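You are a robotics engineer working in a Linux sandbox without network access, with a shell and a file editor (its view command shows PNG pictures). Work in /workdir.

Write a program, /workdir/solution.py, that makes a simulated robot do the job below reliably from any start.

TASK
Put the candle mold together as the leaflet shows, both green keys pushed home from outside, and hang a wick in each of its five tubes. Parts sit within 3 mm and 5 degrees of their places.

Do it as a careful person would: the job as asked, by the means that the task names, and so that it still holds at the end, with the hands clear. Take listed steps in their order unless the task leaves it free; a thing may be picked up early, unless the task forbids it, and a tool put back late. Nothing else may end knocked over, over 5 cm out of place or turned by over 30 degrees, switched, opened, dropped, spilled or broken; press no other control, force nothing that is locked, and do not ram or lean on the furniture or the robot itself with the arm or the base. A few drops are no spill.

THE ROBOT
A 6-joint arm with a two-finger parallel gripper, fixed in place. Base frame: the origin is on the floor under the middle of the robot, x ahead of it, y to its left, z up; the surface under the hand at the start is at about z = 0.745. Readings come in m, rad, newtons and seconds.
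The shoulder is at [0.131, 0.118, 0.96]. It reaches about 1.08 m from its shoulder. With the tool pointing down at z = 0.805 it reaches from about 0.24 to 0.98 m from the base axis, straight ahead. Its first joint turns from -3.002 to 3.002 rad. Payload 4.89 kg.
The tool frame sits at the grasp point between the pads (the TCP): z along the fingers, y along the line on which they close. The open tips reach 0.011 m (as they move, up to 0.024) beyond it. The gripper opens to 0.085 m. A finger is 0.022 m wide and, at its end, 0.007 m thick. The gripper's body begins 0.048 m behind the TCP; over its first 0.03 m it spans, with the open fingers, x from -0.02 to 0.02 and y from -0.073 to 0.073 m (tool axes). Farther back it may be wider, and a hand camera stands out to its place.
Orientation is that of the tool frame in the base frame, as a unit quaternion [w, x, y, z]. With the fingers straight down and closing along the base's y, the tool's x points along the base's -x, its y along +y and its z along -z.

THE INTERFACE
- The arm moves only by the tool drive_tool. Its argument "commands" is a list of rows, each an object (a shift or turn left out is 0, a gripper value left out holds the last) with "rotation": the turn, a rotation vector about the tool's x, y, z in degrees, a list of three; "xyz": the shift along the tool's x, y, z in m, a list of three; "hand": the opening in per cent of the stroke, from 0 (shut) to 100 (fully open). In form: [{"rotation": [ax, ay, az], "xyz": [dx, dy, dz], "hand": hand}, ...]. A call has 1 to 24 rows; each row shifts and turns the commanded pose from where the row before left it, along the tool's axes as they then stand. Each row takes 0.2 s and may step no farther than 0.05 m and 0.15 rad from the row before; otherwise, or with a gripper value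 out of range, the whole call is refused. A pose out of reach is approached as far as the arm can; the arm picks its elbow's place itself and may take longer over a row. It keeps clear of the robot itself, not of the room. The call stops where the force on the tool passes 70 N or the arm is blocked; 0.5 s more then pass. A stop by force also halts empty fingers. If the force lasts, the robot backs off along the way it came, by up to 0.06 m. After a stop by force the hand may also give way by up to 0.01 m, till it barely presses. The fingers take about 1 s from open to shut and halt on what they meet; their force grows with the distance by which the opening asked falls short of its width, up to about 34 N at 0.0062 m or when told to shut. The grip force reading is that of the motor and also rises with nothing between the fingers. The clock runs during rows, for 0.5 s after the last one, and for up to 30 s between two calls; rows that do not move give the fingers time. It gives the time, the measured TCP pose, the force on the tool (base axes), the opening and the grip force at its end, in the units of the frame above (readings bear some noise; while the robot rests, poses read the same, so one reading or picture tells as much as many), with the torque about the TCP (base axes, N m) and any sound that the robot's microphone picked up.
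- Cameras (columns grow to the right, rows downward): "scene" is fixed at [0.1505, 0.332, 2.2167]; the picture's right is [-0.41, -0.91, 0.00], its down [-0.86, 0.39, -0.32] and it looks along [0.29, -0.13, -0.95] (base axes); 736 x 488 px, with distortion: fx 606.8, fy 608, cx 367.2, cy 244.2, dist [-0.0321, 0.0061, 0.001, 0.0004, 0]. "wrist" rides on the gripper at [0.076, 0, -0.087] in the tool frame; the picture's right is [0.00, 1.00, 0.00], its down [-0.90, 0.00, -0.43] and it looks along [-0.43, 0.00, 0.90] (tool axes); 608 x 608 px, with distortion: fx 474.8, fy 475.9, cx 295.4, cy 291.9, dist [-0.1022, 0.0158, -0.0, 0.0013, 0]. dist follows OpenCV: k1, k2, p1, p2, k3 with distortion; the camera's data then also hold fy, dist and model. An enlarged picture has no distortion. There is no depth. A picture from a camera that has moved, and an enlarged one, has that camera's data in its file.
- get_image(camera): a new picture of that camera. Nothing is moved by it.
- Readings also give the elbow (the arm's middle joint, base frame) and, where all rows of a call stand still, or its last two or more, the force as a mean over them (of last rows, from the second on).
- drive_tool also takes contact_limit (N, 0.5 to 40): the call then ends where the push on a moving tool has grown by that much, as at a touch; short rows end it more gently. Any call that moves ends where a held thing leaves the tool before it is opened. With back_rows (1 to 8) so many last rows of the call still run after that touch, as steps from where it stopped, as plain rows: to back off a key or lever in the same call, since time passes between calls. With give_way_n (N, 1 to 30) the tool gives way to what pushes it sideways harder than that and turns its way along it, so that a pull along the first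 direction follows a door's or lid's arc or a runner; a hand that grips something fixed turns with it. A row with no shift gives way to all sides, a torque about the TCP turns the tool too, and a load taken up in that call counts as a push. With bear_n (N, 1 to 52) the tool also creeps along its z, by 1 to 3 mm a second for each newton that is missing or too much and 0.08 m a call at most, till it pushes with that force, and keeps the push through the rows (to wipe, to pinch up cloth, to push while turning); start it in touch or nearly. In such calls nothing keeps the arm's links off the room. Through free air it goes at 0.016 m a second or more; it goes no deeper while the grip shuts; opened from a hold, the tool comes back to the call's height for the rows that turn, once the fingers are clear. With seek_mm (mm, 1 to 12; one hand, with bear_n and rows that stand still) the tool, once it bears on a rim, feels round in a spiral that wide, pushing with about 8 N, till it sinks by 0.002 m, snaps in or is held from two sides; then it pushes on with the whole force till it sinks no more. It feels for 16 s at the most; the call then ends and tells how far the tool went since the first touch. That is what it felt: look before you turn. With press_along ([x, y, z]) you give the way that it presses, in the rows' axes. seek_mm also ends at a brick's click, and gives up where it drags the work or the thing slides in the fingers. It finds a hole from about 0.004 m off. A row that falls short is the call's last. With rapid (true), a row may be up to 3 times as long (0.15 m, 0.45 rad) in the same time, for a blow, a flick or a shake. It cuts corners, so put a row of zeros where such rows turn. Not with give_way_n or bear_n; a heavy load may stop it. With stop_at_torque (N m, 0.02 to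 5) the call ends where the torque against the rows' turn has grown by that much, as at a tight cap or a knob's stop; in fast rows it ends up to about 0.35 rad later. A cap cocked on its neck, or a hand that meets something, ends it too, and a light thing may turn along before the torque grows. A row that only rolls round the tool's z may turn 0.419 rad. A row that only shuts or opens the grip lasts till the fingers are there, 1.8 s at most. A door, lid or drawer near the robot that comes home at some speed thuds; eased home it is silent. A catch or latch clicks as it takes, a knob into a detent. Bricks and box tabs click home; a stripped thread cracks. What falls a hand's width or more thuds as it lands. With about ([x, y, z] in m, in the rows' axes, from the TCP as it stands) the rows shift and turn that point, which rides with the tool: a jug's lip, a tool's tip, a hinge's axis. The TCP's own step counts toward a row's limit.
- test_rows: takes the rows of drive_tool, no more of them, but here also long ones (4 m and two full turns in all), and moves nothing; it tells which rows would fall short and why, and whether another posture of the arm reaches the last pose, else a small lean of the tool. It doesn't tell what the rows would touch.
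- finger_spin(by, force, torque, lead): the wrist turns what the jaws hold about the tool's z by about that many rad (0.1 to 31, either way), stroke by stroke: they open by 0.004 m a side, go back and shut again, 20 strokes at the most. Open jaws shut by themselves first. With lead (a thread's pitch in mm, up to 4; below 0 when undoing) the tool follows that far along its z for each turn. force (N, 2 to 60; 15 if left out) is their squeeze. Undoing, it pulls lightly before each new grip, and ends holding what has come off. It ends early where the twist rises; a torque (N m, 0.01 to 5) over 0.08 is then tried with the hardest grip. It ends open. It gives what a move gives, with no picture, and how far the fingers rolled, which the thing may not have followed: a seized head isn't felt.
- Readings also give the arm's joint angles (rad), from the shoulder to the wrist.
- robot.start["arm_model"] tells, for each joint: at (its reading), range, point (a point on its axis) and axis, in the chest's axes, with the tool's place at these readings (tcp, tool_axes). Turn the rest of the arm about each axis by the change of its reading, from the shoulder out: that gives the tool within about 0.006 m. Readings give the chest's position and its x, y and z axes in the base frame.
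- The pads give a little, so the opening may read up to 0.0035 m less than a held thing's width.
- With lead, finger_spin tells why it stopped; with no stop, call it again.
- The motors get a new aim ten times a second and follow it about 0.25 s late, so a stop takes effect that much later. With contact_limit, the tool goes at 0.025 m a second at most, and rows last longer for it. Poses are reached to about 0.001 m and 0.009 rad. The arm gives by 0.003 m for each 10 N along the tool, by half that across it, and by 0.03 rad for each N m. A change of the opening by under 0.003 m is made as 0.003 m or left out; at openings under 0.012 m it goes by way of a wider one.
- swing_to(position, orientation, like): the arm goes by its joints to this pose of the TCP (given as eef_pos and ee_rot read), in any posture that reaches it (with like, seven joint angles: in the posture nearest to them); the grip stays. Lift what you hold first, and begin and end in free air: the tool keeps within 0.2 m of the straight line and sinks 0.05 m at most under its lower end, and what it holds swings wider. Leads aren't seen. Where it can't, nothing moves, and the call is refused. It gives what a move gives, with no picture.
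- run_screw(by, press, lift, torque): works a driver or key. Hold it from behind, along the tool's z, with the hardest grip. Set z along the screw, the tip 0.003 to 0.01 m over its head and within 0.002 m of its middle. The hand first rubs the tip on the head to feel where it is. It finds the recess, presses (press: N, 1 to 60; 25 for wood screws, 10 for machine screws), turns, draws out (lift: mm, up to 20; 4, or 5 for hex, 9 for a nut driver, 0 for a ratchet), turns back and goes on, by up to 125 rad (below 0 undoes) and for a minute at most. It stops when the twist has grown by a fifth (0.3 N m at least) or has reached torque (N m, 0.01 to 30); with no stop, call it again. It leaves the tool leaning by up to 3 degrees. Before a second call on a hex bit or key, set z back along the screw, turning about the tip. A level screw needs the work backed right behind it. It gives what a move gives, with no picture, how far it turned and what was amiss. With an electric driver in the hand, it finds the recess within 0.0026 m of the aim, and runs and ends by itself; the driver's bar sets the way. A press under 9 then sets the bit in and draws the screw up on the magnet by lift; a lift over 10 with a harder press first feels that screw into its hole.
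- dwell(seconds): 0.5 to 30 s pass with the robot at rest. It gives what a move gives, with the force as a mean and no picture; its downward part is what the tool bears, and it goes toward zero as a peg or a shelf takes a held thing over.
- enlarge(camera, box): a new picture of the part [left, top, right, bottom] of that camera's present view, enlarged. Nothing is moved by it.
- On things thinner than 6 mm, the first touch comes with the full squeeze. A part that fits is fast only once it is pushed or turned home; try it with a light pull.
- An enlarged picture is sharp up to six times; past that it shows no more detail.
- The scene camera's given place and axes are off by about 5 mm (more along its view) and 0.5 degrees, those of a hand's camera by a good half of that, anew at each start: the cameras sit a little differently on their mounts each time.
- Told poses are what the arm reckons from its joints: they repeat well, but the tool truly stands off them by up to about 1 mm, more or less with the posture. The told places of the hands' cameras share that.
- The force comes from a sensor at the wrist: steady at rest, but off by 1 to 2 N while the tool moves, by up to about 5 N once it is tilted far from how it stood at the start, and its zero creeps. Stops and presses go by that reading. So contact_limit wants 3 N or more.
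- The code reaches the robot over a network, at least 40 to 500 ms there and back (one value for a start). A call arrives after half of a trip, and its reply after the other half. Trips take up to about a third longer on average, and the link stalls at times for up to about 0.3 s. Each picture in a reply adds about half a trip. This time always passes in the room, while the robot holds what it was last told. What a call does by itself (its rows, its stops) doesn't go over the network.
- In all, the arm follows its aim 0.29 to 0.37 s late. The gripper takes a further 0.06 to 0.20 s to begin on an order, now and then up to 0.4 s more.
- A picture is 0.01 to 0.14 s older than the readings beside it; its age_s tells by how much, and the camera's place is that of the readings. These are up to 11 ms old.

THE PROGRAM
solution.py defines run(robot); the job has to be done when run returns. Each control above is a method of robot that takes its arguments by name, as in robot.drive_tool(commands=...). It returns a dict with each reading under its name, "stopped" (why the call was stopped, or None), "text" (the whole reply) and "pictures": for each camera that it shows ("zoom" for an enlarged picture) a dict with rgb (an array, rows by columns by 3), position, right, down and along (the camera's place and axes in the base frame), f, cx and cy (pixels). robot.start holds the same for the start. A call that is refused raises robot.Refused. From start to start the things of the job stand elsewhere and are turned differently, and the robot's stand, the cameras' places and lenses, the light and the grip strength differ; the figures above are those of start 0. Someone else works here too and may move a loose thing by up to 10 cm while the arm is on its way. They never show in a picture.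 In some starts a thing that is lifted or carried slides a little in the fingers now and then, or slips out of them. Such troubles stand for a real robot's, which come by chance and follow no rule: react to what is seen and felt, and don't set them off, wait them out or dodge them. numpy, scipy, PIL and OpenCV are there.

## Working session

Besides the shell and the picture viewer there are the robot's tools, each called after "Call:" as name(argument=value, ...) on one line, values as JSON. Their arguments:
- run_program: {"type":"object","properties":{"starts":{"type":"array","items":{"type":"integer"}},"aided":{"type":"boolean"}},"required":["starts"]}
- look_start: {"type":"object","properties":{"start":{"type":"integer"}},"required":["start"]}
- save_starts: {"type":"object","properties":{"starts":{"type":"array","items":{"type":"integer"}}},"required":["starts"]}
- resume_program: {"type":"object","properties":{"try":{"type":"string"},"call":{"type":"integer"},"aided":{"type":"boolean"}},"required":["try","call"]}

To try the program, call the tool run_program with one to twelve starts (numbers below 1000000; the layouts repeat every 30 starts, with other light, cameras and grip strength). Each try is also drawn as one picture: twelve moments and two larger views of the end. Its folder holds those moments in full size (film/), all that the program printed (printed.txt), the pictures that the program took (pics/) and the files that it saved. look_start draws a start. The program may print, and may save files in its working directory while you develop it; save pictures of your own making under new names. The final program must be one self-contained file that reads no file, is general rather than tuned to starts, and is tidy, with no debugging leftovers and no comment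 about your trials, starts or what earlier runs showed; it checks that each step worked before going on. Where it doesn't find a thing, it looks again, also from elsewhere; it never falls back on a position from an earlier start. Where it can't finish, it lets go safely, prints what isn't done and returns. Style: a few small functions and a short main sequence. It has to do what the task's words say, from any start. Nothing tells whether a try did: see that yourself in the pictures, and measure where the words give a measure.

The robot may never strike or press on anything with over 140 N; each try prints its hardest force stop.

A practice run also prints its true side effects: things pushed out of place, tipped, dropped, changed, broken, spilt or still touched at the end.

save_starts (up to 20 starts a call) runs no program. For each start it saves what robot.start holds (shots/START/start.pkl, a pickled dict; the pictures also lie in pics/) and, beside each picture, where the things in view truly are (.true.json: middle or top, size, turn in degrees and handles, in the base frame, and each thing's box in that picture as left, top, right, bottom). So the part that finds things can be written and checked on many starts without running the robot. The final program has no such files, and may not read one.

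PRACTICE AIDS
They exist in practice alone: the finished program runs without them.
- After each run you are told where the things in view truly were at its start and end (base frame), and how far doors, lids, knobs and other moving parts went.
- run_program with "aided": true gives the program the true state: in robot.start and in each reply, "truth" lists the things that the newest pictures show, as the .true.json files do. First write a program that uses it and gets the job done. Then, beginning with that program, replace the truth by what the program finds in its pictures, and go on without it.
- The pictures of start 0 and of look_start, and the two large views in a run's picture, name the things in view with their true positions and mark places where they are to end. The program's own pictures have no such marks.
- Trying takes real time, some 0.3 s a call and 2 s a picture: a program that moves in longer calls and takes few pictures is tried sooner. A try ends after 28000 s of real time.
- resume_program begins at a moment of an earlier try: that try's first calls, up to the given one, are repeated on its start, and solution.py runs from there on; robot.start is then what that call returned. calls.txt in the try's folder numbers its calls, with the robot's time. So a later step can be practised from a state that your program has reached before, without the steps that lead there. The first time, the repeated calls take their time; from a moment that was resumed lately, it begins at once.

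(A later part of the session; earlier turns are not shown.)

Call:
run_program(starts=[48,49,50,51,52,53,54,55,56,57,58,59])

```text
start 48: the program ran to its end; ended at 1215 s after 519 calls; force stops 0; side effects: none; picture: runs/023_start48/film.png
truly, at the start (base frame, m): soapstone mold base middle [0.669, 0.066, 0.754], turned -78.0 degrees; rubber tip cup middle [0.557, 0.462, 0.753], turned 105.0 degrees; tin candle tube middle [0.77, 0.47, 0.814], turned -90.0 degrees; waxed wick middle [0.795, -0.166, 0.82], turned -7.0 degrees; rubber tip cup middle [0.696, 0.446, 0.765], turned -86.0 degrees; tin candle tube middle [0.637, 0.483, 0.81], turned -137.0 degrees; waxed wick middle [0.789, -0.216, 0.82], turned -7.0 degrees; rubber tip cup middle [0.69, 0.37, 0.765], turned -90.0 degrees; tin candle tube middle [0.593, 0.242, 0.81], turned -22.0 degrees; waxed wick middle [0.783, -0.266, 0.82], turned -7.0 degrees; rubber tip cup middle [0.646, 0.361, 0.765], turned -66.0 degrees; tin candle tube middle [0.77, 0.32, 0.814], turned -90.0 degrees; waxed wick middle [0.778, -0.315, 0.82], turned -7.0 degrees; rubber tip cup middle [0.713, 0.312, 0.765], turned -106.0 degrees; tin candle tube middle [0.719, 0.262, 0.81], turned 40.0 degrees; waxed wick middle [0.772, -0.365, 0.82], turned -7.0 degrees
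truly, at the end (base frame, m): soapstone mold base middle [0.669, 0.066, 0.754], turned -78.0 degrees; tin candle tube middle [0.662, 0.101, 0.812], turned -160.0 degrees; waxed wick middle [0.684, -0.005, 0.83], turned 12.0 degrees; tin candle tube middle [0.684, -0.005, 0.812], turned 133.0 degrees; waxed wick middle [0.661, 0.101, 0.83], turned 12.0 degrees; tin candle tube middle [0.654, 0.136, 0.812], turned -92.0 degrees; waxed wick middle [0.668, 0.066, 0.83], turned 12.0 degrees; tin candle tube middle [0.676, 0.031, 0.812], turned -161.0 degrees; waxed wick middle [0.676, 0.03, 0.83], turned 12.0 degrees; tin candle tube middle [0.669, 0.066, 0.812], turned -26.0 degrees; waxed wick middle [0.653, 0.136, 0.83], turned 12.0 degrees; walnut post middle [0.691, -0.04, 0.814], turned -78.0 degrees; green wooden key middle [0.646, 0.173, 0.863], turned 102.0 degrees; walnut post middle [0.646, 0.171, 0.814], turned -78.0 degrees; green wooden key middle [0.691, -0.041, 0.863], turned -78.0 degrees; oak top plank middle [0.669, 0.065, 0.848], turned -78.0 degrees
Setback: the fingers did not close on the cup.
The mold is together and all five wicks hang in it.

start 49: the program ran to its end; ended at 1393 s after 630 calls; force stops 0; side effects: none; picture: runs/023_start49/film.png
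truly, at the start (base frame, m): soapstone mold base middle [0.717, 0.006, 0.754], turned -25.0 degrees; rubber tip cup middle [0.714, 0.273, 0.765], turned -144.0 degrees; tin candle tube middle [0.777, 0.317, 0.81], turned 180.0 degrees; waxed wick middle [0.82, -0.211, 0.82], turned -3.0 degrees; rubber tip cup middle [0.74, 0.37, 0.765], turned -90.0 degrees; tin candle tube middle [0.82, 0.37, 0.814], turned -90.0 degrees; waxed wick middle [0.817, -0.261, 0.82], turned -3.0 degrees; rubber tip cup middle [0.583, 0.27, 0.753], turned 17.0 degrees; tin candle tube middle [0.657, 0.25, 0.81], turned -66.0 degrees; waxed wick middle [0.814, -0.311, 0.82], turned -3.0 degrees; rubber tip cup middle [0.605, 0.315, 0.753], turned 12.0 degrees; tin candle tube middle [0.82, 0.27, 0.814], turned -90.0 degrees; waxed wick middle [0.811, -0.361, 0.82], turned -3.0 degrees; rubber tip cup middle [0.762, 0.224, 0.765], turned 166.0 degrees; tin candle tube middle [0.82, 0.22, 0.814], turned -90.0 degrees; waxed wick middle [0.809, -0.411, 0.82], turned -3.0 degrees
truly, at the end (base frame, m): soapstone mold base middle [0.717, 0.006, 0.754], turned -25.0 degrees; tin candle tube middle [0.717, 0.006, 0.812], turned 177.0 degrees; waxed wick middle [0.75, -0.009, 0.83], turned 65.0 degrees; tin candle tube middle [0.686, 0.021, 0.812], turned -107.0 degrees; waxed wick middle [0.654, 0.039, 0.83], turned 65.0 degrees; tin candle tube middle [0.783, -0.024, 0.812], turned -79.0 degrees; waxed wick middle [0.685, 0.022, 0.83], turned 65.0 degrees; tin candle tube middle [0.75, -0.01, 0.812], turned -152.0 degrees; waxed wick middle [0.783, -0.023, 0.83], turned 65.0 degrees; tin candle tube middle [0.653, 0.038, 0.812], turned -95.0 degrees; waxed wick middle [0.718, 0.008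, 0.83], turned 65.0 degrees; walnut post middle [0.62, 0.052, 0.814], turned 155.0 degrees; green wooden key middle [0.816, -0.04, 0.863], turned -25.0 degrees; walnut post middle [0.814, -0.04, 0.814], turned -25.0 degrees; green wooden key middle [0.618, 0.053, 0.863], turned 155.0 degrees; oak top plank middle [0.717, 0.006, 0.848], turned 155.0 degrees
Setback: a tube is not where it was.
The mold is together and all five wicks hang in it.

start 50: the program ran to its end; ended at 1226 s after 475 calls; force stops 0; side effects: none; picture: runs/023_start50/film.png
truly, at the start (base frame, m): soapstone mold base middle [0.696, 0.152, 0.754], turned -41.0 degrees; rubber tip cup middle [0.75, 0.412, 0.765], turned -176.0 degrees; tin candle tube middle [0.82, 0.57, 0.814], turned -90.0 degrees; waxed wick middle [0.862, -0.061, 0.82], turned -6.0 degrees; rubber tip cup middle [0.753, 0.479, 0.765], turned 25.0 degrees; tin candle tube middle [0.82, 0.52, 0.814], turned -90.0 degrees; waxed wick middle [0.857, -0.111, 0.82], turned -6.0 degrees; rubber tip cup middle [0.666, 0.512, 0.765], turned -8.0 degrees; tin candle tube middle [0.82, 0.47, 0.814], turned -90.0 degrees; waxed wick middle [0.851, -0.16, 0.82], turned -6.0 degrees; rubber tip cup middle [0.605, 0.504, 0.753], turned -164.0 degrees; tin candle tube middle [0.82, 0.42, 0.814], turned -90.0 degrees; waxed wick middle [0.846, -0.21, 0.82], turned -6.0 degrees; rubber tip cup middle [0.627, 0.37, 0.765], turned 94.0 degrees; tin candle tube middle [0.82, 0.37, 0.814], turned -90.0 degrees; waxed wick middle [0.84, -0.26, 0.82], turned -6.0 degrees
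truly, at the end (base frame, m): soapstone mold base middle [0.696, 0.152, 0.754], turned -41.0 degrees; tin candle tube middle [0.642, 0.198, 0.812], turned -155.0 degrees; waxed wick middle [0.725, 0.13, 0.83], turned 49.0 degrees; tin candle tube middle [0.669, 0.176, 0.812], turned -169.0 degrees; waxed wick middle [0.642, 0.199, 0.83], turned 49.0 degrees; tin candle tube middle [0.724, 0.129, 0.812], turned 174.0 degrees; waxed wick middle [0.67, 0.175, 0.83], turned 49.0 degrees; tin candle tube middle [0.696, 0.152, 0.812], turned -138.0 degrees; waxed wick middle [0.752, 0.106, 0.83], turned 49.0 degrees; tin candle tube middle [0.751, 0.106, 0.812], turned -170.0 degrees; waxed wick middle [0.697, 0.152, 0.83], turned 49.0 degrees; walnut post middle [0.777, 0.081, 0.814], turned -41.0 degrees; green wooden key middle [0.613, 0.224, 0.863], turned 139.0 degrees; walnut post middle [0.615, 0.223, 0.814], turned -41.0 degrees; green wooden key middle [0.779, 0.08, 0.863], turned -41.0 degrees; oak top plank middle [0.696, 0.152, 0.848], turned -41.0 degrees
The mold is together and all five wicks hang in it.

start 51: the program ran to its end; ended at 1045 s after 516 calls; force stops 0; side effects: none; picture: runs/023_start51/film.png
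truly, at the start (base frame, m): soapstone mold base middle [0.62, 0.007, 0.754], turned -22.0 degrees; rubber tip cup middle [0.49, 0.344, 0.753], turned 106.0 degrees; tin candle tube middle [0.72, 0.42, 0.814], turned -90.0 degrees; waxed wick middle [0.714, -0.195, 0.82], turned 2.0 degrees; rubber tip cup middle [0.626, 0.419, 0.765], turned -25.0 degrees; tin candle tube middle [0.72, 0.37, 0.814], turned -90.0 degrees; waxed wick middle [0.715, -0.245, 0.82], turned 2.0 degrees; rubber tip cup middle [0.598, 0.316, 0.765], turned 3.0 degrees; tin candle tube middle [0.72, 0.32, 0.814], turned -90.0 degrees; waxed wick middle [0.717, -0.295, 0.82], turned 2.0 degrees; rubber tip cup middle [0.502, 0.283, 0.753], turned 67.0 degrees; tin candle tube middle [0.663, 0.268, 0.81], turned 167.0 degrees; waxed wick middle [0.718, -0.345, 0.82], turned 2.0 degrees; rubber tip cup middle [0.615, 0.196, 0.765], turned -67.0 degrees; tin candle tube middle [0.562, 0.212, 0.81], turned -36.0 degrees; waxed wick middle [0.72, -0.395, 0.82], turned 2.0 degrees
truly, at the end (base frame, m): soapstone mold base middle [0.62, 0.007, 0.754], turned -22.0 degrees; tin candle tube middle [0.621, 0.008, 0.812], turned -136.0 degrees; waxed wick middle [0.553, 0.034, 0.83], turned 68.0 degrees; tin candle tube middle [0.554, 0.034, 0.812], turned -113.0 degrees; waxed wick middle [0.587, 0.021, 0.83], turned 68.0 degrees; tin candle tube middle [0.588, 0.021, 0.812], turned -134.0 degrees; waxed wick middle [0.621, 0.009, 0.83], turned 68.0 degrees; tin candle tube middle [0.653, -0.007, 0.812], turned 135.0 degrees; waxed wick middle [0.686, -0.02, 0.83], turned 68.0 degrees; tin candle tube middle [0.687, -0.02, 0.812], turned -57.0 degrees; waxed wick middle [0.654, -0.005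, 0.83], turned 68.0 degrees; walnut post middle [0.72, -0.034, 0.814], turned 158.0 degrees; green wooden key middle [0.722, -0.034, 0.863], turned -22.0 degrees; walnut post middle [0.52, 0.047, 0.814], turned -22.0 degrees; green wooden key middle [0.519, 0.048, 0.863], turned 158.0 degrees; oak top plank middle [0.62, 0.007, 0.848], turned 158.0 degrees
Setback: a cup is not where it was.
The mold is together and all five wicks hang in it.

start 52: the program ran to its end; ended at 1382 s after 619 calls; force stops 0; side effects: none; picture: runs/023_start52/film.png
truly, at the start (base frame, m): soapstone mold base middle [0.725, -0.014, 0.754], turned 15.0 degrees; rubber tip cup middle [0.716, 0.419, 0.765], turned 149.0 degrees; tin candle tube middle [0.78, 0.377, 0.81], turned -176.0 degrees; waxed wick middle [0.806, -0.171, 0.82], turned 5.0 degrees; rubber tip cup middle [0.74, 0.37, 0.765], turned -90.0 degrees; tin candle tube middle [0.761, 0.259, 0.81], turned 177.0 degrees; waxed wick middle [0.811, -0.221, 0.82], turned 5.0 degrees; rubber tip cup middle [0.691, 0.32, 0.765], turned 47.0 degrees; tin candle tube middle [0.82, 0.32, 0.814], turned -90.0 degrees; waxed wick middle [0.815, -0.27, 0.82], turned 5.0 degrees; rubber tip cup middle [0.577, 0.396, 0.753], turned -167.0 degrees; tin candle tube middle [0.82, 0.27, 0.814], turned -90.0 degrees; waxed wick middle [0.82, -0.32, 0.82], turned 5.0 degrees; rubber tip cup middle [0.766, 0.302, 0.765], turned -179.0 degrees; tin candle tube middle [0.656, 0.229, 0.81], turned 73.0 degrees; waxed wick middle [0.824, -0.37, 0.82], turned 5.0 degrees
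truly, at the end (base frame, m): soapstone mold base middle [0.726, -0.014, 0.754], turned 15.0 degrees; tin candle tube middle [0.725, -0.014, 0.812], turned -175.0 degrees; waxed wick middle [0.725, -0.013, 0.83], turned -75.0 degrees; tin candle tube middle [0.795, 0.005, 0.812], turned -158.0 degrees; waxed wick middle [0.794, 0.006, 0.83], turned -75.0 degrees; tin candle tube middle [0.76, -0.004, 0.812], turned -112.0 degrees; waxed wick middle [0.759, -0.004, 0.83], turned -74.0 degrees; tin candle tube middle [0.692, -0.024, 0.812], turned -147.0 degrees; waxed wick middle [0.691, -0.025, 0.83], turned -75.0 degrees; tin candle tube middle [0.656, -0.033, 0.812], turned 66.0 degrees; waxed wick middle [0.655, -0.032, 0.83], turned -74.0 degrees; walnut post middle [0.83, 0.014, 0.814], turned -165.0 degrees; green wooden key middle [0.62, -0.044, 0.863], turned -165.0 degrees; walnut post middle [0.622, -0.043, 0.814], turned -165.0 degrees; green wooden key middle [0.831, 0.015, 0.863], turned 15.0 degrees; oak top plank middle [0.726, -0.014, 0.848], turned -164.0 degrees
Setback: the hand was stopped: stopped in row 8: the held thing left the tool; the commanded pose is now the measured one.
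Setback: the hand was stopped: stopped in row 3: the held thing left the tool; the commanded pose is now the measured one.
Setback: the hand was stopped: stopped in row 10: the held thing left the tool; the commanded pose is now the measured one.
Setback: the hand was stopped: stopped in row 10: the held thing left the tool; the commanded pose is now the measured one.
The mold is together and all five wicks hang in it.

start 53: the program ran to its end; ended at 1031 s after 482 calls; force stops 0; side effects: none; picture: runs/023_start53/film.png
truly, at the start (base frame, m): soapstone mold base middle [0.668, 0.071, 0.754], turned -27.0 degrees; rubber tip cup middle [0.69, 0.47, 0.765], turned -90.0 degrees; tin candle tube middle [0.647, 0.305, 0.81], turned -4.0 degrees; waxed wick middle [0.77, -0.1, 0.82], turned 2.0 degrees; rubber tip cup middle [0.69, 0.42, 0.765], turned -90.0 degrees; tin candle tube middle [0.77, 0.42, 0.814], turned -90.0 degrees; waxed wick middle [0.772, -0.15, 0.82], turned 2.0 degrees; rubber tip cup middle [0.623, 0.402, 0.765], turned -42.0 degrees; tin candle tube middle [0.77, 0.37, 0.814], turned -90.0 degrees; waxed wick middle [0.774, -0.2, 0.82], turned 2.0 degrees; rubber tip cup middle [0.544, 0.424, 0.753], turned -135.0 degrees; tin candle tube middle [0.59, 0.484, 0.81], turned 103.0 degrees; waxed wick middle [0.776, -0.25, 0.82], turned 2.0 degrees; rubber tip cup middle [0.621, 0.248, 0.765], turned -10.0 degrees; tin candle tube middle [0.673, 0.261, 0.81], turned 81.0 degrees; waxed wick middle [0.779, -0.3, 0.82], turned 2.0 degrees
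truly, at the end (base frame, m): soapstone mold base middle [0.668, 0.071, 0.754], turned -27.0 degrees; tin candle tube middle [0.669, 0.071, 0.812], turned -33.0 degrees; waxed wick middle [0.637, 0.088, 0.83], turned 63.0 degrees; tin candle tube middle [0.637, 0.087, 0.812], turned -156.0 degrees; waxed wick middle [0.701, 0.056, 0.83], turned 63.0 degrees; tin candle tube middle [0.605, 0.104, 0.812], turned -109.0 degrees; waxed wick middle [0.604, 0.105, 0.83], turned 63.0 degrees; tin candle tube middle [0.701, 0.055, 0.812], turned 70.0 degrees; waxed wick middle [0.732, 0.039, 0.83], turned 63.0 degrees; tin candle tube middle [0.734, 0.038, 0.812], turned 115.0 degrees; waxed wick middle [0.669, 0.072, 0.83], turned 63.0 degrees; walnut post middle [0.764, 0.022, 0.814], turned -27.0 degrees; green wooden key middle [0.57, 0.121, 0.863], turned 153.0 degrees; walnut post middle [0.572, 0.12, 0.814], turned 153.0 degrees; green wooden key middle [0.766, 0.021, 0.863], turned -27.0 degrees; oak top plank middle [0.669, 0.071, 0.848], turned -27.0 degrees
The mold is together and all five wicks hang in it.

start 54: the program ran to its end; ended at 1100 s after 486 calls; force stops 0; side effects: none; picture: runs/023_start54/film.png
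truly, at the start (base frame, m): soapstone mold base middle [0.686, 0.107, 0.754], turned 107.0 degrees; rubber tip cup middle [0.58, 0.361, 0.765], turned -44.0 degrees; tin candle tube middle [0.775, 0.522, 0.814], turned -89.0 degrees; waxed wick middle [0.77, -0.1, 0.82], turned 0.0 degrees; rubber tip cup middle [0.577, 0.485, 0.765], turned 165.0 degrees; tin candle tube middle [0.721, 0.314, 0.81], turned -136.0 degrees; waxed wick middle [0.77, -0.15, 0.82], turned 0.0 degrees; rubber tip cup middle [0.655, 0.519, 0.765], turned -25.0 degrees; tin candle tube middle [0.581, 0.528, 0.81], turned 179.0 degrees; waxed wick middle [0.77, -0.2, 0.82], turned 0.0 degrees; rubber tip cup middle [0.631, 0.383, 0.765], turned 144.0 degrees; tin candle tube middle [0.7, 0.522, 0.81], turned 104.0 degrees; waxed wick middle [0.77, -0.25, 0.82], turned 0.0 degrees; rubber tip cup middle [0.652, 0.307, 0.765], turned 58.0 degrees; tin candle tube middle [0.777, 0.322, 0.814], turned -89.0 degrees; waxed wick middle [0.77, -0.3, 0.82], turned 0.0 degrees
truly, at the end (base frame, m): soapstone mold base middle [0.686, 0.107, 0.754], turned 107.0 degrees; tin candle tube middle [0.688, 0.107, 0.812], turned -61.0 degrees; waxed wick middle [0.689, 0.107, 0.83], turned 17.0 degrees; tin candle tube middle [0.709, 0.037, 0.812], turned 151.0 degrees; waxed wick middle [0.678, 0.141, 0.83], turned 17.0 degrees; tin candle tube middle [0.667, 0.174, 0.812], turned 85.0 degrees; waxed wick middle [0.667, 0.175, 0.83], turned 17.0 degrees; tin candle tube middle [0.698, 0.072, 0.812], turned 24.0 degrees; waxed wick middle [0.709, 0.038, 0.83], turned 17.0 degrees; tin candle tube middle [0.677, 0.14, 0.812], turned -157.0 degrees; waxed wick middle [0.7, 0.072, 0.83], turned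 17.0 degrees; walnut post middle [0.718, 0.003, 0.814], turned 107.0 degrees; green wooden key middle [0.654, 0.211, 0.863], turned 107.0 degrees; walnut post middle [0.655, 0.21, 0.814], turned 107.0 degrees; green wooden key middle [0.719, 0.002, 0.863], turned -73.0 degrees; oak top plank middle [0.687, 0.106, 0.848], turned -73.0 degrees
The mold is together and all five wicks hang in it.

start 55: the program ran to its end; ended at 1170 s after 510 calls; force stops 0; side effects: none; picture: runs/023_start55/film.png
truly, at the start (base frame, m): soapstone mold base middle [0.653, 0.099, 0.754], turned -135.0 degrees; rubber tip cup middle [0.64, 0.52, 0.765], turned -90.0 degrees; tin candle tube middle [0.465, 0.472, 0.757], turned -75.0 degrees; waxed wick middle [0.739, -0.128, 0.82], turned -6.0 degrees; rubber tip cup middle [0.628, 0.476, 0.765], turned -173.0 degrees; tin candle tube middle [0.679, 0.471, 0.81], turned -48.0 degrees; waxed wick middle [0.734, -0.177, 0.82], turned -6.0 degrees; rubber tip cup middle [0.504, 0.411, 0.753], turned 3.0 degrees; tin candle tube middle [0.693, 0.422, 0.769], turned -100.0 degrees; waxed wick middle [0.728, -0.227, 0.82], turned -6.0 degrees; rubber tip cup middle [0.627, 0.362, 0.765], turned -66.0 degrees; tin candle tube middle [0.576, 0.338, 0.81], turned 166.0 degrees; waxed wick middle [0.723, -0.277, 0.82], turned -6.0 degrees; rubber tip cup middle [0.671, 0.294, 0.765], turned -44.0 degrees; tin candle tube middle [0.588, 0.533, 0.81], turned 144.0 degrees; waxed wick middle [0.718, -0.327, 0.82], turned -6.0 degrees
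truly, at the end (base frame, m): soapstone mold base middle [0.653, 0.099, 0.754], turned -135.0 degrees; rubber tip cup middle [0.704, 0.15, 0.763], turned 123.0 degrees; tin candle tube middle [0.704, 0.149, 0.812], turned -114.0 degrees; waxed wick middle [0.628, 0.073, 0.83], turned -45.0 degrees; rubber tip cup middle [0.677, 0.124, 0.763], turned 27.0 degrees; tin candle tube middle [0.653, 0.099, 0.812], turned -38.0 degrees; waxed wick middle [0.703, 0.151, 0.83], turned -45.0 degrees; rubber tip cup middle [0.601, 0.048, 0.763], turned -6.0 degrees; tin candle tube middle [0.677, 0.124, 0.812], turned -97.0 degrees; waxed wick middle [0.677, 0.125, 0.83], turned -45.0 degrees; rubber tip cup middle [0.628, 0.073, 0.763], turned -40.0 degrees; tin candle tube middle [0.602, 0.048, 0.812], turned 156.0 degrees; waxed wick middle [0.601, 0.049, 0.83], turned -45.0 degrees; rubber tip cup middle [0.653, 0.099, 0.763], turned -29.0 degrees; tin candle tube middle [0.628, 0.072, 0.812], turned 117.0 degrees; waxed wick middle [0.652, 0.099, 0.83], turned -45.0 degrees
Setback: the fingers did not close on the cup.
The mold is together and all five wicks hang in it.

start 56: the program ran to its end; ended at 1265 s after 538 calls; force stops 0; side effects: none; picture: runs/023_start56/film.png
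truly, at the start (base frame, m): soapstone mold base middle [0.643, -0.121, 0.754], turned -32.0 degrees; rubber tip cup middle [0.58, 0.19, 0.765], turned -139.0 degrees; tin candle tube middle [0.66, 0.326, 0.81], turned -58.0 degrees; waxed wick middle [0.727, -0.297, 0.82], turned 0.0 degrees; rubber tip cup middle [0.633, 0.165, 0.765], turned -35.0 degrees; tin candle tube middle [0.62, 0.107, 0.81], turned -146.0 degrees; waxed wick middle [0.727, -0.347, 0.82], turned 0.0 degrees; rubber tip cup middle [0.517, 0.247, 0.765], turned 172.0 degrees; tin candle tube middle [0.717, 0.272, 0.814], turned -164.0 degrees; waxed wick middle [0.727, -0.397, 0.82], turned 0.0 degrees; rubber tip cup middle [0.465, 0.197, 0.753], turned -7.0 degrees; tin candle tube middle [0.718, 0.171, 0.814], turned -88.0 degrees; waxed wick middle [0.727, -0.447, 0.82], turned 0.0 degrees; rubber tip cup middle [0.526, 0.1, 0.765], turned 119.0 degrees; tin candle tube middle [0.672, 0.108, 0.81], turned 175.0 degrees; waxed wick middle [0.728, -0.497, 0.82], turned 0.0 degrees
truly, at the end (base frame, m): soapstone mold base middle [0.643, -0.121, 0.754], turned -32.0 degrees; tin candle tube middle [0.644, -0.121, 0.812], turned -95.0 degrees; waxed wick middle [0.674, -0.139, 0.83], turned 58.0 degrees; tin candle tube middle [0.612, -0.102, 0.812], turned -145.0 degrees; waxed wick middle [0.704, -0.158, 0.83], turned 58.0 degrees; tin candle tube middle [0.704, -0.159, 0.812], turned 165.0 degrees; waxed wick middle [0.583, -0.081, 0.83], turned 58.0 degrees; tin candle tube middle [0.673, -0.14, 0.812], turned -123.0 degrees; waxed wick middle [0.613, -0.101, 0.83], turned 58.0 degrees; tin candle tube middle [0.582, -0.082, 0.812], turned -146.0 degrees; waxed wick middle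 [0.644, -0.12, 0.83], turned 58.0 degrees; walnut post middle [0.734, -0.179, 0.814], turned -32.0 degrees; green wooden key middle [0.736, -0.179, 0.863], turned -32.0 degrees; walnut post middle [0.551, -0.064, 0.814], turned -32.0 degrees; green wooden key middle [0.55, -0.063, 0.863], turned 148.0 degrees; oak top plank middle [0.642, -0.121, 0.848], turned 148.0 degrees
Setback: a cup is not where it was.
Setback: a tube is not where it was.
The mold is together and all five wicks hang in it.

start 57: the program ran to its end; ended at 1193 s after 549 calls; force stops 0; side effects: none; picture: runs/023_start57/film.png
truly, at the start (base frame, m): soapstone mold base middle [0.438, 0.439, 0.754], turned 15.0 degrees; rubber tip cup middle [0.243, 0.75, 0.765], turned 69.0 degrees; tin candle tube middle [0.402, 0.635, 0.81], turned 107.0 degrees; waxed wick middle [0.71, 0.361, 0.82], turned 53.0 degrees; rubber tip cup middle [0.133, 0.591, 0.753], turned -103.0 degrees; tin candle tube middle [0.33, 0.625, 0.81], turned 73.0 degrees; waxed wick middle [0.75, 0.331, 0.82], turned 53.0 degrees; rubber tip cup middle [0.25, 0.658, 0.765], turned 82.0 degrees; tin candle tube middle [0.354, 0.735, 0.814], turned -45.0 degrees; waxed wick middle [0.79, 0.301, 0.82], turned 53.0 degrees; rubber tip cup middle [0.246, 0.542, 0.757], turned -47.0 degrees; tin candle tube middle [0.389, 0.7, 0.814], turned -45.0 degrees; waxed wick middle [0.83, 0.271, 0.82], turned 53.0 degrees; rubber tip cup middle [0.283, 0.508, 0.759], turned -91.0 degrees; tin candle tube middle [0.354, 0.562, 0.81], turned -69.0 degrees; waxed wick middle [0.87, 0.241, 0.82], turned 53.0 degrees
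truly, at the end (base frame, m): soapstone mold base middle [0.438, 0.439, 0.754], turned 15.0 degrees; tin candle tube middle [0.508, 0.458, 0.812], turned 107.0 degrees; waxed wick middle [0.472, 0.449, 0.83], turned 105.0 degrees; tin candle tube middle [0.404, 0.431, 0.812], turned 56.0 degrees; waxed wick middle [0.368, 0.422, 0.83], turned 105.0 degrees; tin candle tube middle [0.439, 0.44, 0.812], turned -107.0 degrees; waxed wick middle [0.507, 0.458, 0.83], turned 105.0 degrees; tin candle tube middle [0.474, 0.449, 0.812], turned -68.0 degrees; waxed wick middle [0.437, 0.44, 0.83], turned 105.0 degrees; tin candle tube middle [0.369, 0.421, 0.812], turned -80.0 degrees; waxed wick middle [0.403, 0.431, 0.83], turned 105.0 degrees; walnut post middle [0.334, 0.412, 0.814], turned 15.0 degrees; green wooden key middle [0.544, 0.467, 0.863], turned 15.0 degrees; walnut post middle [0.542, 0.466, 0.814], turned 15.0 degrees; green wooden key middle [0.332, 0.411, 0.863], turned -165.0 degrees; oak top plank middle [0.439, 0.439, 0.848], turned 15.0 degrees
Setback: the key cannot be set down as it sits in the fingers.
The mold is together and all five wicks hang in it.

start 58: the program ran to its end; ended at 1166 s after 549 calls; force stops 0; side effects: none; picture: runs/023_start58/film.png
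truly, at the start (base frame, m): soapstone mold base middle [0.627, 0.066, 0.754], turned -112.0 degrees; rubber tip cup middle [0.658, 0.384, 0.765], turned 72.0 degrees; tin candle tube middle [0.72, 0.47, 0.814], turned -90.0 degrees; waxed wick middle [0.717, -0.141, 0.82], turned 1.0 degrees; rubber tip cup middle [0.555, 0.381, 0.765], turned -164.0 degrees; tin candle tube middle [0.72, 0.42, 0.814], turned -90.0 degrees; waxed wick middle [0.718, -0.191, 0.82], turned 1.0 degrees; rubber tip cup middle [0.606, 0.359, 0.765], turned 114.0 degrees; tin candle tube middle [0.699, 0.313, 0.769], turned -94.0 degrees; waxed wick middle [0.719, -0.241, 0.82], turned 1.0 degrees; rubber tip cup middle [0.56, 0.334, 0.765], turned 83.0 degrees; tin candle tube middle [0.595, 0.243, 0.81], turned 3.0 degrees; waxed wick middle [0.719, -0.291, 0.82], turned 1.0 degrees; rubber tip cup middle [0.568, 0.287, 0.765], turned 145.0 degrees; tin candle tube middle [0.72, 0.37, 0.814], turned -82.0 degrees; waxed wick middle [0.72, -0.341, 0.82], turned 1.0 degrees
truly, at the end (base frame, m): soapstone mold base middle [0.627, 0.066, 0.754], turned -112.0 degrees; rubber tip cup middle [0.628, 0.066, 0.763], turned 106.0 degrees; tin candle tube middle [0.601, 0.0, 0.812], turned -110.0 degrees; waxed wick middle [0.643, 0.1, 0.83], turned -22.0 degrees; rubber tip cup middle [0.654, 0.132, 0.763], turned -114.0 degrees; tin candle tube middle [0.641, 0.099, 0.812], turned -85.0 degrees; waxed wick middle [0.602, 0.0, 0.83], turned -22.0 degrees; rubber tip cup middle [0.641, 0.099, 0.763], turned 110.0 degrees; tin candle tube middle [0.654, 0.132, 0.812], turned -89.0 degrees; waxed wick middle [0.655, 0.132, 0.83], turned -21.0 degrees; rubber tip cup middle [0.6, -0.001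, 0.763], turned 27.0 degrees; tin candle tube middle [0.615, 0.032, 0.812], turned 14.0 degrees; waxed wick middle [0.628, 0.067, 0.83], turned -22.0 degrees; rubber tip cup middle [0.614, 0.032, 0.763], turned 92.0 degrees; tin candle tube middle [0.629, 0.067, 0.812], turned -118.0 degrees; waxed wick middle [0.615, 0.033, 0.83], turned -22.0 degrees
Setback: the hand was stopped: stopped in row 8: the held thing left the tool; the commanded pose is now the measured one.
Setback: the plate cannot be set down as it sits in the fingers.
The mold is together and all five wicks hang in it.

start 59: the program ran to its end; ended at 1177 s after 469 calls; force stops 0; side effects: none; picture: runs/023_start59/film.png
truly, at the start (base frame, m): soapstone mold base middle [0.725, 0.147, 0.754], turned 41.0 degrees; rubber tip cup middle [0.74, 0.57, 0.765], turned -90.0 degrees; tin candle tube middle [0.725, 0.35, 0.81], turned -70.0 degrees; waxed wick middle [0.82, -0.05, 0.82], turned 0.0 degrees; rubber tip cup middle [0.6, 0.494, 0.753], turned 123.0 degrees; tin candle tube middle [0.82, 0.52, 0.814], turned -90.0 degrees; waxed wick middle [0.82, -0.1, 0.82], turned 0.0 degrees; rubber tip cup middle [0.561, 0.433, 0.753], turned 152.0 degrees; tin candle tube middle [0.776, 0.468, 0.81], turned -176.0 degrees; waxed wick middle [0.82, -0.15, 0.82], turned 0.0 degrees; rubber tip cup middle [0.706, 0.529, 0.765], turned -157.0 degrees; tin candle tube middle [0.82, 0.42, 0.814], turned -90.0 degrees; waxed wick middle [0.82, -0.2, 0.82], turned 0.0 degrees; rubber tip cup middle [0.621, 0.345, 0.765], turned -29.0 degrees; tin candle tube middle [0.82, 0.37, 0.814], turned -90.0 degrees; waxed wick middle [0.82, -0.25, 0.82], turned 0.0 degrees
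truly, at the end (base frame, m): soapstone mold base middle [0.725, 0.147, 0.754], turned 41.0 degrees; tin candle tube middle [0.781, 0.194, 0.812], turned -91.0 degrees; waxed wick middle [0.752, 0.17, 0.83], turned -49.0 degrees; tin candle tube middle [0.672, 0.1, 0.812], turned -86.0 degrees; waxed wick middle [0.698, 0.123, 0.83], turned -49.0 degrees; tin candle tube middle [0.754, 0.17, 0.812], turned -166.0 degrees; waxed wick middle [0.671, 0.098, 0.83], turned -49.0 degrees; tin candle tube middle [0.699, 0.123, 0.812], turned -87.0 degrees; waxed wick middle [0.781, 0.193, 0.83], turned -49.0 degrees; tin candle tube middle [0.726, 0.147, 0.812], turned -132.0 degrees; waxed wick middle [0.726, 0.146, 0.83], turned -49.0 degrees; walnut post middle [0.806, 0.218, 0.814], turned -139.0 degrees; green wooden key middle [0.808, 0.218, 0.863], turned 41.0 degrees; walnut post middle [0.644, 0.076, 0.814], turned 41.0 degrees; green wooden key middle [0.643, 0.075, 0.863], turned -139.0 degrees; oak top plank middle [0.726, 0.147, 0.848], turned 41.0 degrees
The mold is together and all five wicks hang in it.
```

```bash
cd /workdir; cat v/t6_023.txt; ls runs/023_start48 | head -20; for s in 48 49 51 52 55 56 57 58; do echo == $s; grep -n -B3 -A1 TROUBLE runs/023_start$s/log.txt | cut -c1-200; done
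```

```text
0 316s: cup 0.1, cup 0.1, cup 0.1, cup 0.2, cup 0.2, post 0.0, post~>lie 1.3 s30 w2 (14s), post~ 1.0 s45, plate 1.3 w2, key 0.4, key 0.4, tube 0.1, tube 0.1, tube 0.1, tube 0.3, tube~>lie 1.8 s25 w3 (271s), tube~ 1.1 s44, wick 0.2, wick 0.1, wick 0.1, wick 0.2, wick 0.2
2 55s: cup 0.1, cup 0.1, cup 0.1, cup 0.4, cup~ 0.4 s27, post -0.0, post 0.0, plate 1.4 w2 (12s), key 0.3, key 0.4, tube 0.1, tube 0.3, tube 0.3, tube 0.1, tube~ 1.5 s29 w3 (10s), wick 0.1, wick 0.1, wick 0.1, wick 0.0, wick 0.1
4 133s: cup 0.1, cup 0.1 (13s), cup 0.2 (16s), cup 0.5 (46s), cup~>stand 1.0 s45, cup 0.1, post~ 1.2 s30, post~ 0.9 s30, plate 1.4 w2, key 0.3, key>stand 0.1 (30s), key 0.4, tube 0.1, tube 0.1, tube 0.1, tube 0.1, tube 0.1, wick 0.0, wick 0.1, wick 0.1, wick 0.1, wick 0.1
8 64s: cup 0.3, cup 0.5, cup 0.4, cup 0.4, post>stand -0.0, cup~>stand 0.8 s45, cup 0.1, post -0.0, post 0.0, plate 1.2 w2 (19s), key 0.3, key 0.5, tube 0.2, tube 0.2, tube 0.1, tube 0.1, tube 0.1, wick 0.3, wick 0.2, wick 0.1, wick 0.1, wick 0.1
11 52s: cup 0.1, cup 0.1, cup 0.2, cup 0.1, cup~>stand 0.6 s45, cup 0.1, post -0.0, post~>lie 1.3 w2 (14s), post~ 1.2 s30, plate 1.5 w2, key 0.3, key 0.7, tube 0.1, tube 0.3, tube 0.3, tube 0.3, tube 0.1, wick 0.2, wick 0.2, wick 0.2, wick 0.2, wick 0.6
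12 171s: cup 0.2, cup 0.1, cup 0.1, cup 0.2, cup~ 0.4 s31, post 0.0, post -0.0, plate 1.7 w2 (20s), key 0.3, key~>lie 1.4 (57s), key~>stand 1.4 s45 (25s), key 0.3, tube 0.3, tube 0.1, tube 0.1, tube 0.1, tube~ 1.6 s29 w3 (46s), wick 0.3, wick 0.2, wick 0.3, wick 0.2, wick 0.7
13 238s: cup 0.4, cup 0.4, cup 0.1, cup 0.4, tube>rack 0.3 (20s), cup 0.4, post -0.0, post~ 0.8 s30, plate 1.4, key>stand 0.6 (44s), key 0.3, key>stand 0.1 (74s), key 0.3, tube 0.1, tube 0.3, tube 0.1, tube 0.3, tube~ 1.7 s44 w2 (66s), wick 0.2, wick 0.1, wick 0.2, wick 0.1, wick 0.2
Traceback (most recent call last):
  File "/workdir/t6.py", line 41, in <module>
    cell=world(arg); t00=time.time(); out=[]
  File "/workdir/t6.py", line 10, in world
    W=[Thing(k,T,Shape([c*1000],spacing=8) if c is not None else None) for k,T,c in load(f'v/world{arg}.pkl')]; J=Kinematics(load(f'shots/{arg}/start.pkl'))
                                                                                    ~~~~^^^^^^^^^^^^^^^^^^^^^
  File "<string>", line 5, in load
FileNotFoundError: [Errno 2] No such file or directory: 'v/world16.pkl'
calls.txt
end.pkl
film
film.png
log.txt
pics
printed.txt
s036.pkl
s056.pkl
s064.pkl
s073.pkl
s092.pkl
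s111.pkl
s130.pkl
s149.pkl
s168.pkl
s172.pkl
s191.pkl
s210.pkl
s215.pkl
== 48
104-    grip 17.5 -> 17.6 F [ 0.4 -0.1  0.2] 
105-  gripped 17.6 of 25.0, off 0.1 -0.7
106-    grip 37.0 -> 36.8 F [ 0.2  0.1 -0.1] 
107:TROUBLE the fingers did not close on the cup [271s #64]
108-    drive 19  off [-0.4 -0.2 -0.7] 0.27 F [ 0.3  0.  -0.3] 
== 49
783-    drive 9  off [-0.1 -0.4  0.6] 0.40 F [ 0.3 -0.3  0.2] 
784-    look #474
785-  track tube [-0.3  0.4  0. ] 0.0 deg, score 0.70
786:TROUBLE a tube is not where it was [1643s #474]
787-    drive 4  off [-0.1 -0.5  0.6] 0.30 F [-0.2 -0.8 -0.6] 
== 51
132-    drive 9  off [ 0.5  0.1 -0.4] 0.34 F [ 0.8  0.6 -0.3] 
133-    look #80
134-  track cup [-0.2  0.3  0. ] 0.0 deg, score 0.00
135:TROUBLE a cup is not where it was [268s #80]
136-    drive 10  off [ 0.1  0.2 -0.4] 0.25 F [ 1.3  0.  -0.5] 
== 52
418-    look #239
419-  held key [ 0.1  0.4 -0.1] [-0.   0.5 -0. ] score 1.41
420-    drive 15  off [ -51.  -153.5    1.6] 0.70 F [0.5 0.1 0.1] stopped in row 8: the held thing left the tool; the commanded pose is now the measured one
421:TROUBLE the hand was stopped: stopped in row 8: the held thing left the tool; the commanded pose is now the measured one [788s #240]
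422-search [ 0.8 -0.1  0.8] {'key': 1} [788s #240]
--
550-    look #314
551-  held key [-0.   0.4 -0.3] [0.  0.8 0. ] score 1.39
552-    drive 14  off [-244.4  179.5   16.1] 33.17 F [ 0.9 -0.5  0. ] stopped in row 3: the held thing left the tool; the commanded pose is now the measured one
553:TROUBLE the hand was stopped: stopped in row 3: the held thing left the tool; the commanded pose is now the measured one [1130s #315]
554-search [0.6 0.2 0.8] {'key': 1} [1130s #315]
--
584-    look #334
585-  held key [0.1 0.2 0. ] [-0.   0.6 -0. ] score 1.41
586-    drive 11  off [ 0.6  0.9 -0.9] 0.21 F [ 1.3 -2.8  0.6] stopped in row 10: the held thing left the tool; the commanded pose is now the measured one
587:TROUBLE the hand was stopped: stopped in row 10: the held thing left the tool; the commanded pose is now the measured one [1220s #335]
588-    drive 13  off [-0.1 -0.1 -0. ] 0.00 F [ 1.8 -3.1 -0.4] 
--
888-    grip 1.5 -> 8.8 F [0.8 0.4 0. ] 
889-  gripped 8.8 of 9.0, off -0.5 0.3
890-    drive 17  off [ -0.7   0.1 -48.5] 0.33 F [-0.1  0.5  0.3] stopped in row 10: the held thing left the tool; the commanded pose is now the measured one
891:TROUBLE the hand was stopped: stopped in row 10: the held thing left the tool; the commanded pose is now the measured one [1680s #511]
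892-    drive 6  off [ 0.2  0.  -0.3] 0.00 F [-0.2  0.6 -0.9] 
== 55
168-    grip 17.5 -> 16.0 F [0.2 0.  1.1] 
169-  gripped 16.0 of 25.0, off 0.3 -0.7
170-    grip 37.0 -> 36.8 F [0.3 0.  0.9] 
171:TROUBLE the fingers did not close on the cup [415s #102]
172-    drive 19  off [ 0.2  0.  -0.9] 0.30 F [ 0.5 -0.5 -0.2] 
== 56
100-    drive 10  off [ 0.3 -0.6 -0.5] 0.17 F [-0.2  0.2 -0.1] 
101-    look #61
102-  track cup [0.7 0.1 0. ] 0.0 deg, score 0.00
103:TROUBLE a cup is not where it was [273s #61]
104-    drive 11  off [0.1 0.3 0.3] 0.04 F [ 0.1  0.3 -0.4] 
--
569-    drive 13  off [ 0.7 -0.2 -0.1] 0.31 F [ 0.  -0.3 -1.2] 
570-    look #328
571-  track tube [0.6 0.1 0. ] 0.0 deg, score 0.19
572:TROUBLE a tube is not where it was [1142s #328]
573-search [0.6 0.1 0.8] {'tube': 1} [1142s #328]
== 57
486-    drive 20  off [-1.2  1.4 -1.2] 0.17 F [-0.9  0.5  1.3] 
487-    look #278
488-  held key [ 1.3 -0.9  0.1] [ 0.  -0.9  0. ] score 1.14
489:TROUBLE the key cannot be set down as it sits in the fingers [1060s #278]
490-    look #279
== 58
75-    look #46
76-  held cup [ 0.2 -0.6  0.2] [-0.  -0.3  0. ] score 1.34
77-    drive 17  off [ 12.9 163.5   1.4] 24.17 F [ 0.4  0.1 -0.2] stopped in row 8: the held thing left the tool; the commanded pose is now the measured one
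78:TROUBLE the hand was stopped: stopped in row 8: the held thing left the tool; the commanded pose is now the measured one [237s #47]
79-search [0.6 0.2 0.8] {'cup': 1} [237s #47]
--
387-    drive 10  off [-0.1  0.1  0.3] 0.18 F [ 0.1  0.1 -1.6] 
388-    look #229
389-  held plate [ 0.5 -0.5  0.4] [ 4.1  0.4 -0.2] score 1.16
390:TROUBLE the plate cannot be set down as it sits in the fingers [726s #229]
391-    look #230
```

View /workdir/runs/023_start52/film.png

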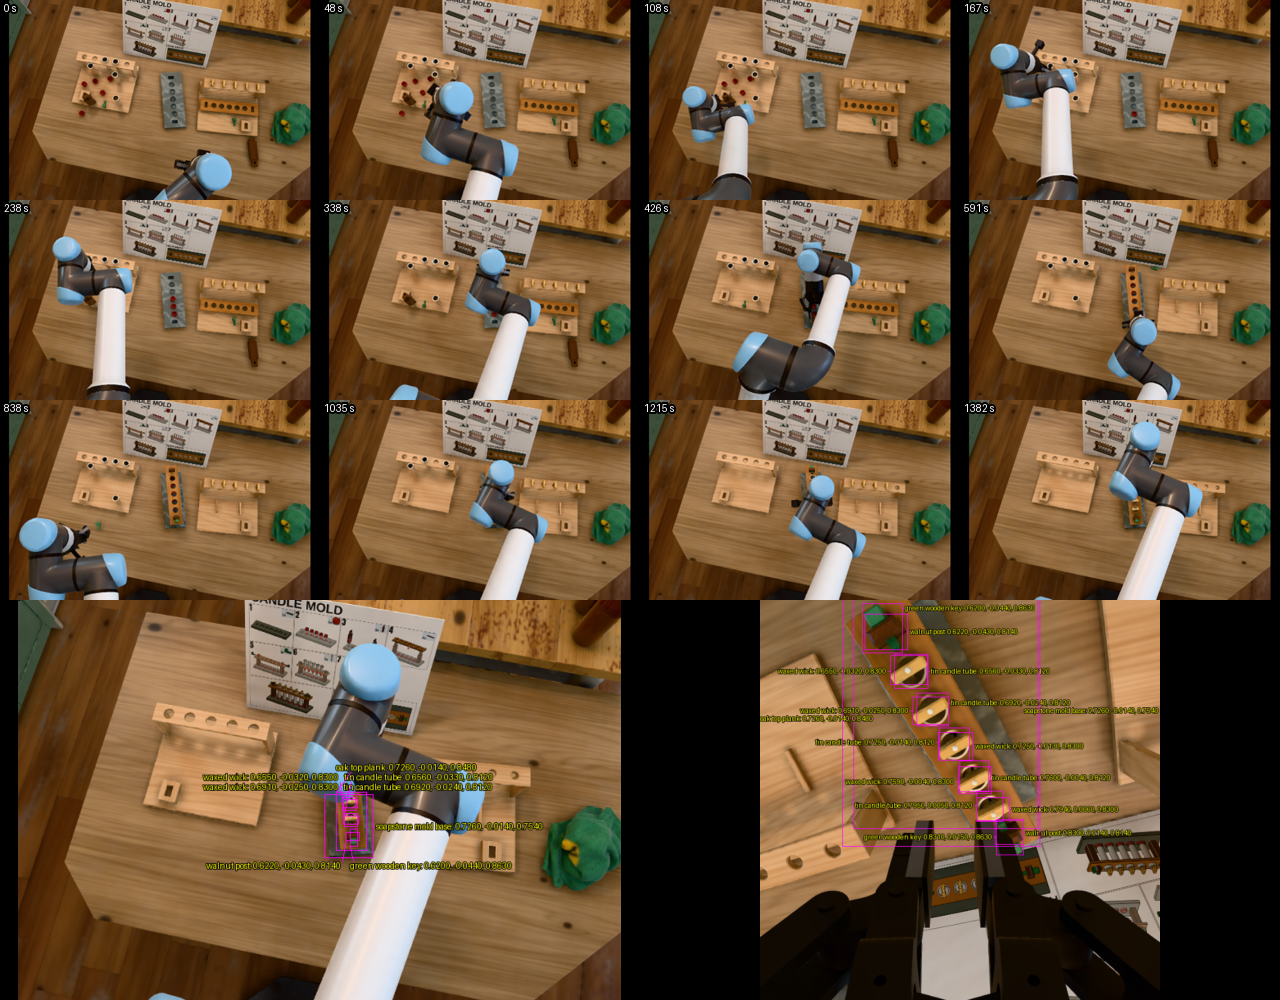

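```bash
cd /workdir; sed -n 88,135p runs/023_start48/log.txt | cut -c1-170; echo; sed -n 152,195p runs/023_start55/log.txt | cut -c1-170
```

```text
    grip 33.0 -> 32.8 F [ 0.3 -0.1  0.2] 
    drive 8  off [-0.1  0.   0. ] 0.00 F [ 0.   0.1 -0.6] 
    look #55
  track cup [-0.5 -0.1  0. ] 0.0 deg, score 1.37
  set down cup [683, -4, 763] tilt 0 slot None [-72.    0.5  -8. ] 0.0 deg [253s #55]
    drive 9  off [ 0.  -0.   0.2] 0.01 F [ 0.6  0.2 -0.2] 
  tactic 4 48 0.5 False [255s #56]
plan cup [645, 361, 765] tilt 0 slot None cost 0.07 tip [ 0.   0.  10.3] slant 0 way 1 [257s #56]
    grip 37.0 -> 36.8 F [ 0.4  0.1 -0.2] 
    drive 15  off [1.  0.4 0.4] 0.32 F [ 0.7 -0.2 -0.3] 
    look #59
  track cup [0.1 0.1 0. ] 0.0 deg, score 1.32
    drive 9  off [1.  0.2 0.8] 0.28 F [0.  0.1 0.7] 
    look #61
  track cup [0.6 0.1 0. ] 0.0 deg, score 1.38
    drive 9 {'contact_limit': 6} off [ 0.1 -0.1 -0.7] 0.28 F [-0.1 -0.6  0.1] 
    grip 17.5 -> 17.6 F [ 0.4 -0.1  0.2] 
  gripped 17.6 of 25.0, off 0.1 -0.7
    grip 37.0 -> 36.8 F [ 0.2  0.1 -0.1] 
TROUBLE the fingers did not close on the cup [271s #64]
    drive 19  off [-0.4 -0.2 -0.7] 0.27 F [ 0.3  0.  -0.3] 
search [0.6 0.4 0.8] {'cup': 1} [274s #65]
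    drive 10  off [-0.5  0.2 -0.2] 0.27 F [ 0.   0.1 -0.1] 
    look #67
    drive 14  off [-0.1 -0.6  0.4] 0.33 F [ 1.2  0.3 -0.5] 
    look #69
    drive 20  off [ 0.9 -0.1  0.4] 0.24 F [ 0.2 -0.5 -0.6] 
    look #71
    drive 13  off [-0.2  0.1 -0.4] 0.23 F [ 0.4 -0.5  0. ] 
    look #73
  correct tube tray [ 0.6 -0.1  0. ] 0.01 deg 0.57 -> 0.58
  found cup [628, 268, 765] tilt 0 slot None [291s #73]
  tactic 4 48 0.5 False [291s #73]
plan cup [689, 370, 765] tilt 0 slot None cost 0.11 tip [ 0.   0.  10.3] slant 0 way 1 [294s #73]
    grip 37.0 -> 36.8 F [ 0.4 -0.4  0.1] 
    drive 8  off [-0.2 -0.1 -0.3] 0.24 F [ 0.2  0.3 -0.3] 
    look #76
  track cup [0.1 0.1 0. ] 0.0 deg, score 1.33
    drive 9  off [-0.1  0.1 -0.1] 0.23 F [ 0.5  0.4 -0.1] 
    look #78
  track cup [0.  0.1 0. ] 0.0 deg, score 1.38
    drive 8 {'contact_limit': 6} off [-0.1  0.1 -0.4] 0.22 F [0.4 0.  0. ] 
    grip 17.5 -> 20.0 F [0.5 0.  0.3] 
  gripped 20.0 of 25.0, off -0.0 -0.4
    drive 19  off [-0.3 -0.3  0.5] 0.22 F [ 0.5  0.  -0.5] 
    look #82
  held cup [-0.4  0.2  0.6] [-0.  0. -0.] score 1.32
    drive 21  off [ 0.6 -0.3  0. ] 0.21 F [0.3 0.2 0. ] 

    grip 33.0 -> 32.8 F [ 0.4 -0.1  0.8] 
    drive 8  off [-0.2  0.2 -0.2] 0.00 F [ 0.5 -0.3 -0.2] 
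    look #93
  track cup [ 0.  -0.4  0. ] 0.0 deg, score 1.38
  set down cup [654, 98, 763] tilt 0 slot None [-0.3 -0.3 -8. ] 0.0 deg [373s #93]
    drive 9  off [-0.   0.4 -0.3] 0.01 F [-0.2  0.3 -0.1] 
  tactic 2 48 0.5 False [374s #94]
  tactic 2 48 0.9 False [384s #94]
plan cup [641, 520, 765] tilt 0 slot None cost 0.75 tip [ 0.   0.  11.8] slant 0 way 1 [397s #94]
    grip 37.0 -> 36.8 F [0.1 0.1 0. ] 
    drive 14  off [-0.3  0.4 -2.2] 0.25 F [ 0.7 -0.7  0.2] 
    look #97
  track cup [ 0.2 -0.7  0. ] 0.0 deg, score 1.40
    drive 9  off [ 0.1 -0.1 -0.7] 0.31 F [ 0.4 -0.1  0.5] 
    look #99
    drive 8 {'contact_limit': 6} off [ 0.3  0.1 -0.7] 0.24 F [ 0.1 -0.2  0.9] 
    grip 17.5 -> 16.0 F [0.2 0.  1.1] 
  gripped 16.0 of 25.0, off 0.3 -0.7
    grip 37.0 -> 36.8 F [0.3 0.  0.9] 
TROUBLE the fingers did not close on the cup [415s #102]
    drive 19  off [ 0.2  0.  -0.9] 0.30 F [ 0.5 -0.5 -0.2] 
search [0.6 0.5 0.8] {'cup': 1} [418s #103]
    drive 14  off [ 0.5 -0.3 -1. ] 0.31 F [ 0.3 -0.4  0.2] 
    look #105
    drive 14  off [ 0.4  0.2 -0. ] 0.32 F [0.1 1.2 0.8] 
    look #107
    drive 20  off [-0.3  0.2  0.1] 0.12 F [-0.2  0.5  0.4] 
    look #109
    drive 13  off [0.3 0.3 0.3] 0.26 F [ 0.5 -0.6  0. ] 
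    look #111
  correct tube tray [ 0.2 -0.3  0. ] 0.01 deg 0.73 -> 0.76
  found cup [640, 520, 765] tilt 0 slot None [435s #111]
  tactic 2 48 0.5 False [435s #111]
  tactic 2 48 0.9 False [442s #111]
plan cup [628, 476, 765] tilt 0 slot None cost 0.62 tip [-3.   0.  11.8] slant 0 way 1 [445s #111]
    grip 37.0 -> 36.8 F [ 0.6 -0.5 -0.2] 
    drive 23  off [ 0.3 -0.7  0.2] 0.41 F [-0.1 -0.1  0.9] 
    look #114
  track cup [-0.3 -0.7  0. ] 0.0 deg, score 1.38
    drive 9  off [ 0.7  0.2 -0. ] 0.40 F [ 0.1 -0.2  0.7] 
    look #116
    drive 8 {'contact_limit': 6} off [0.8 0.2 0.3] 0.39 F [ 0.3 -0.2  0.8] 
    grip 17.5 -> 20.0 F [ 0.5 -0.5  2.9] 
  gripped 20.0 of 25.0, off -0.7 0.3
```

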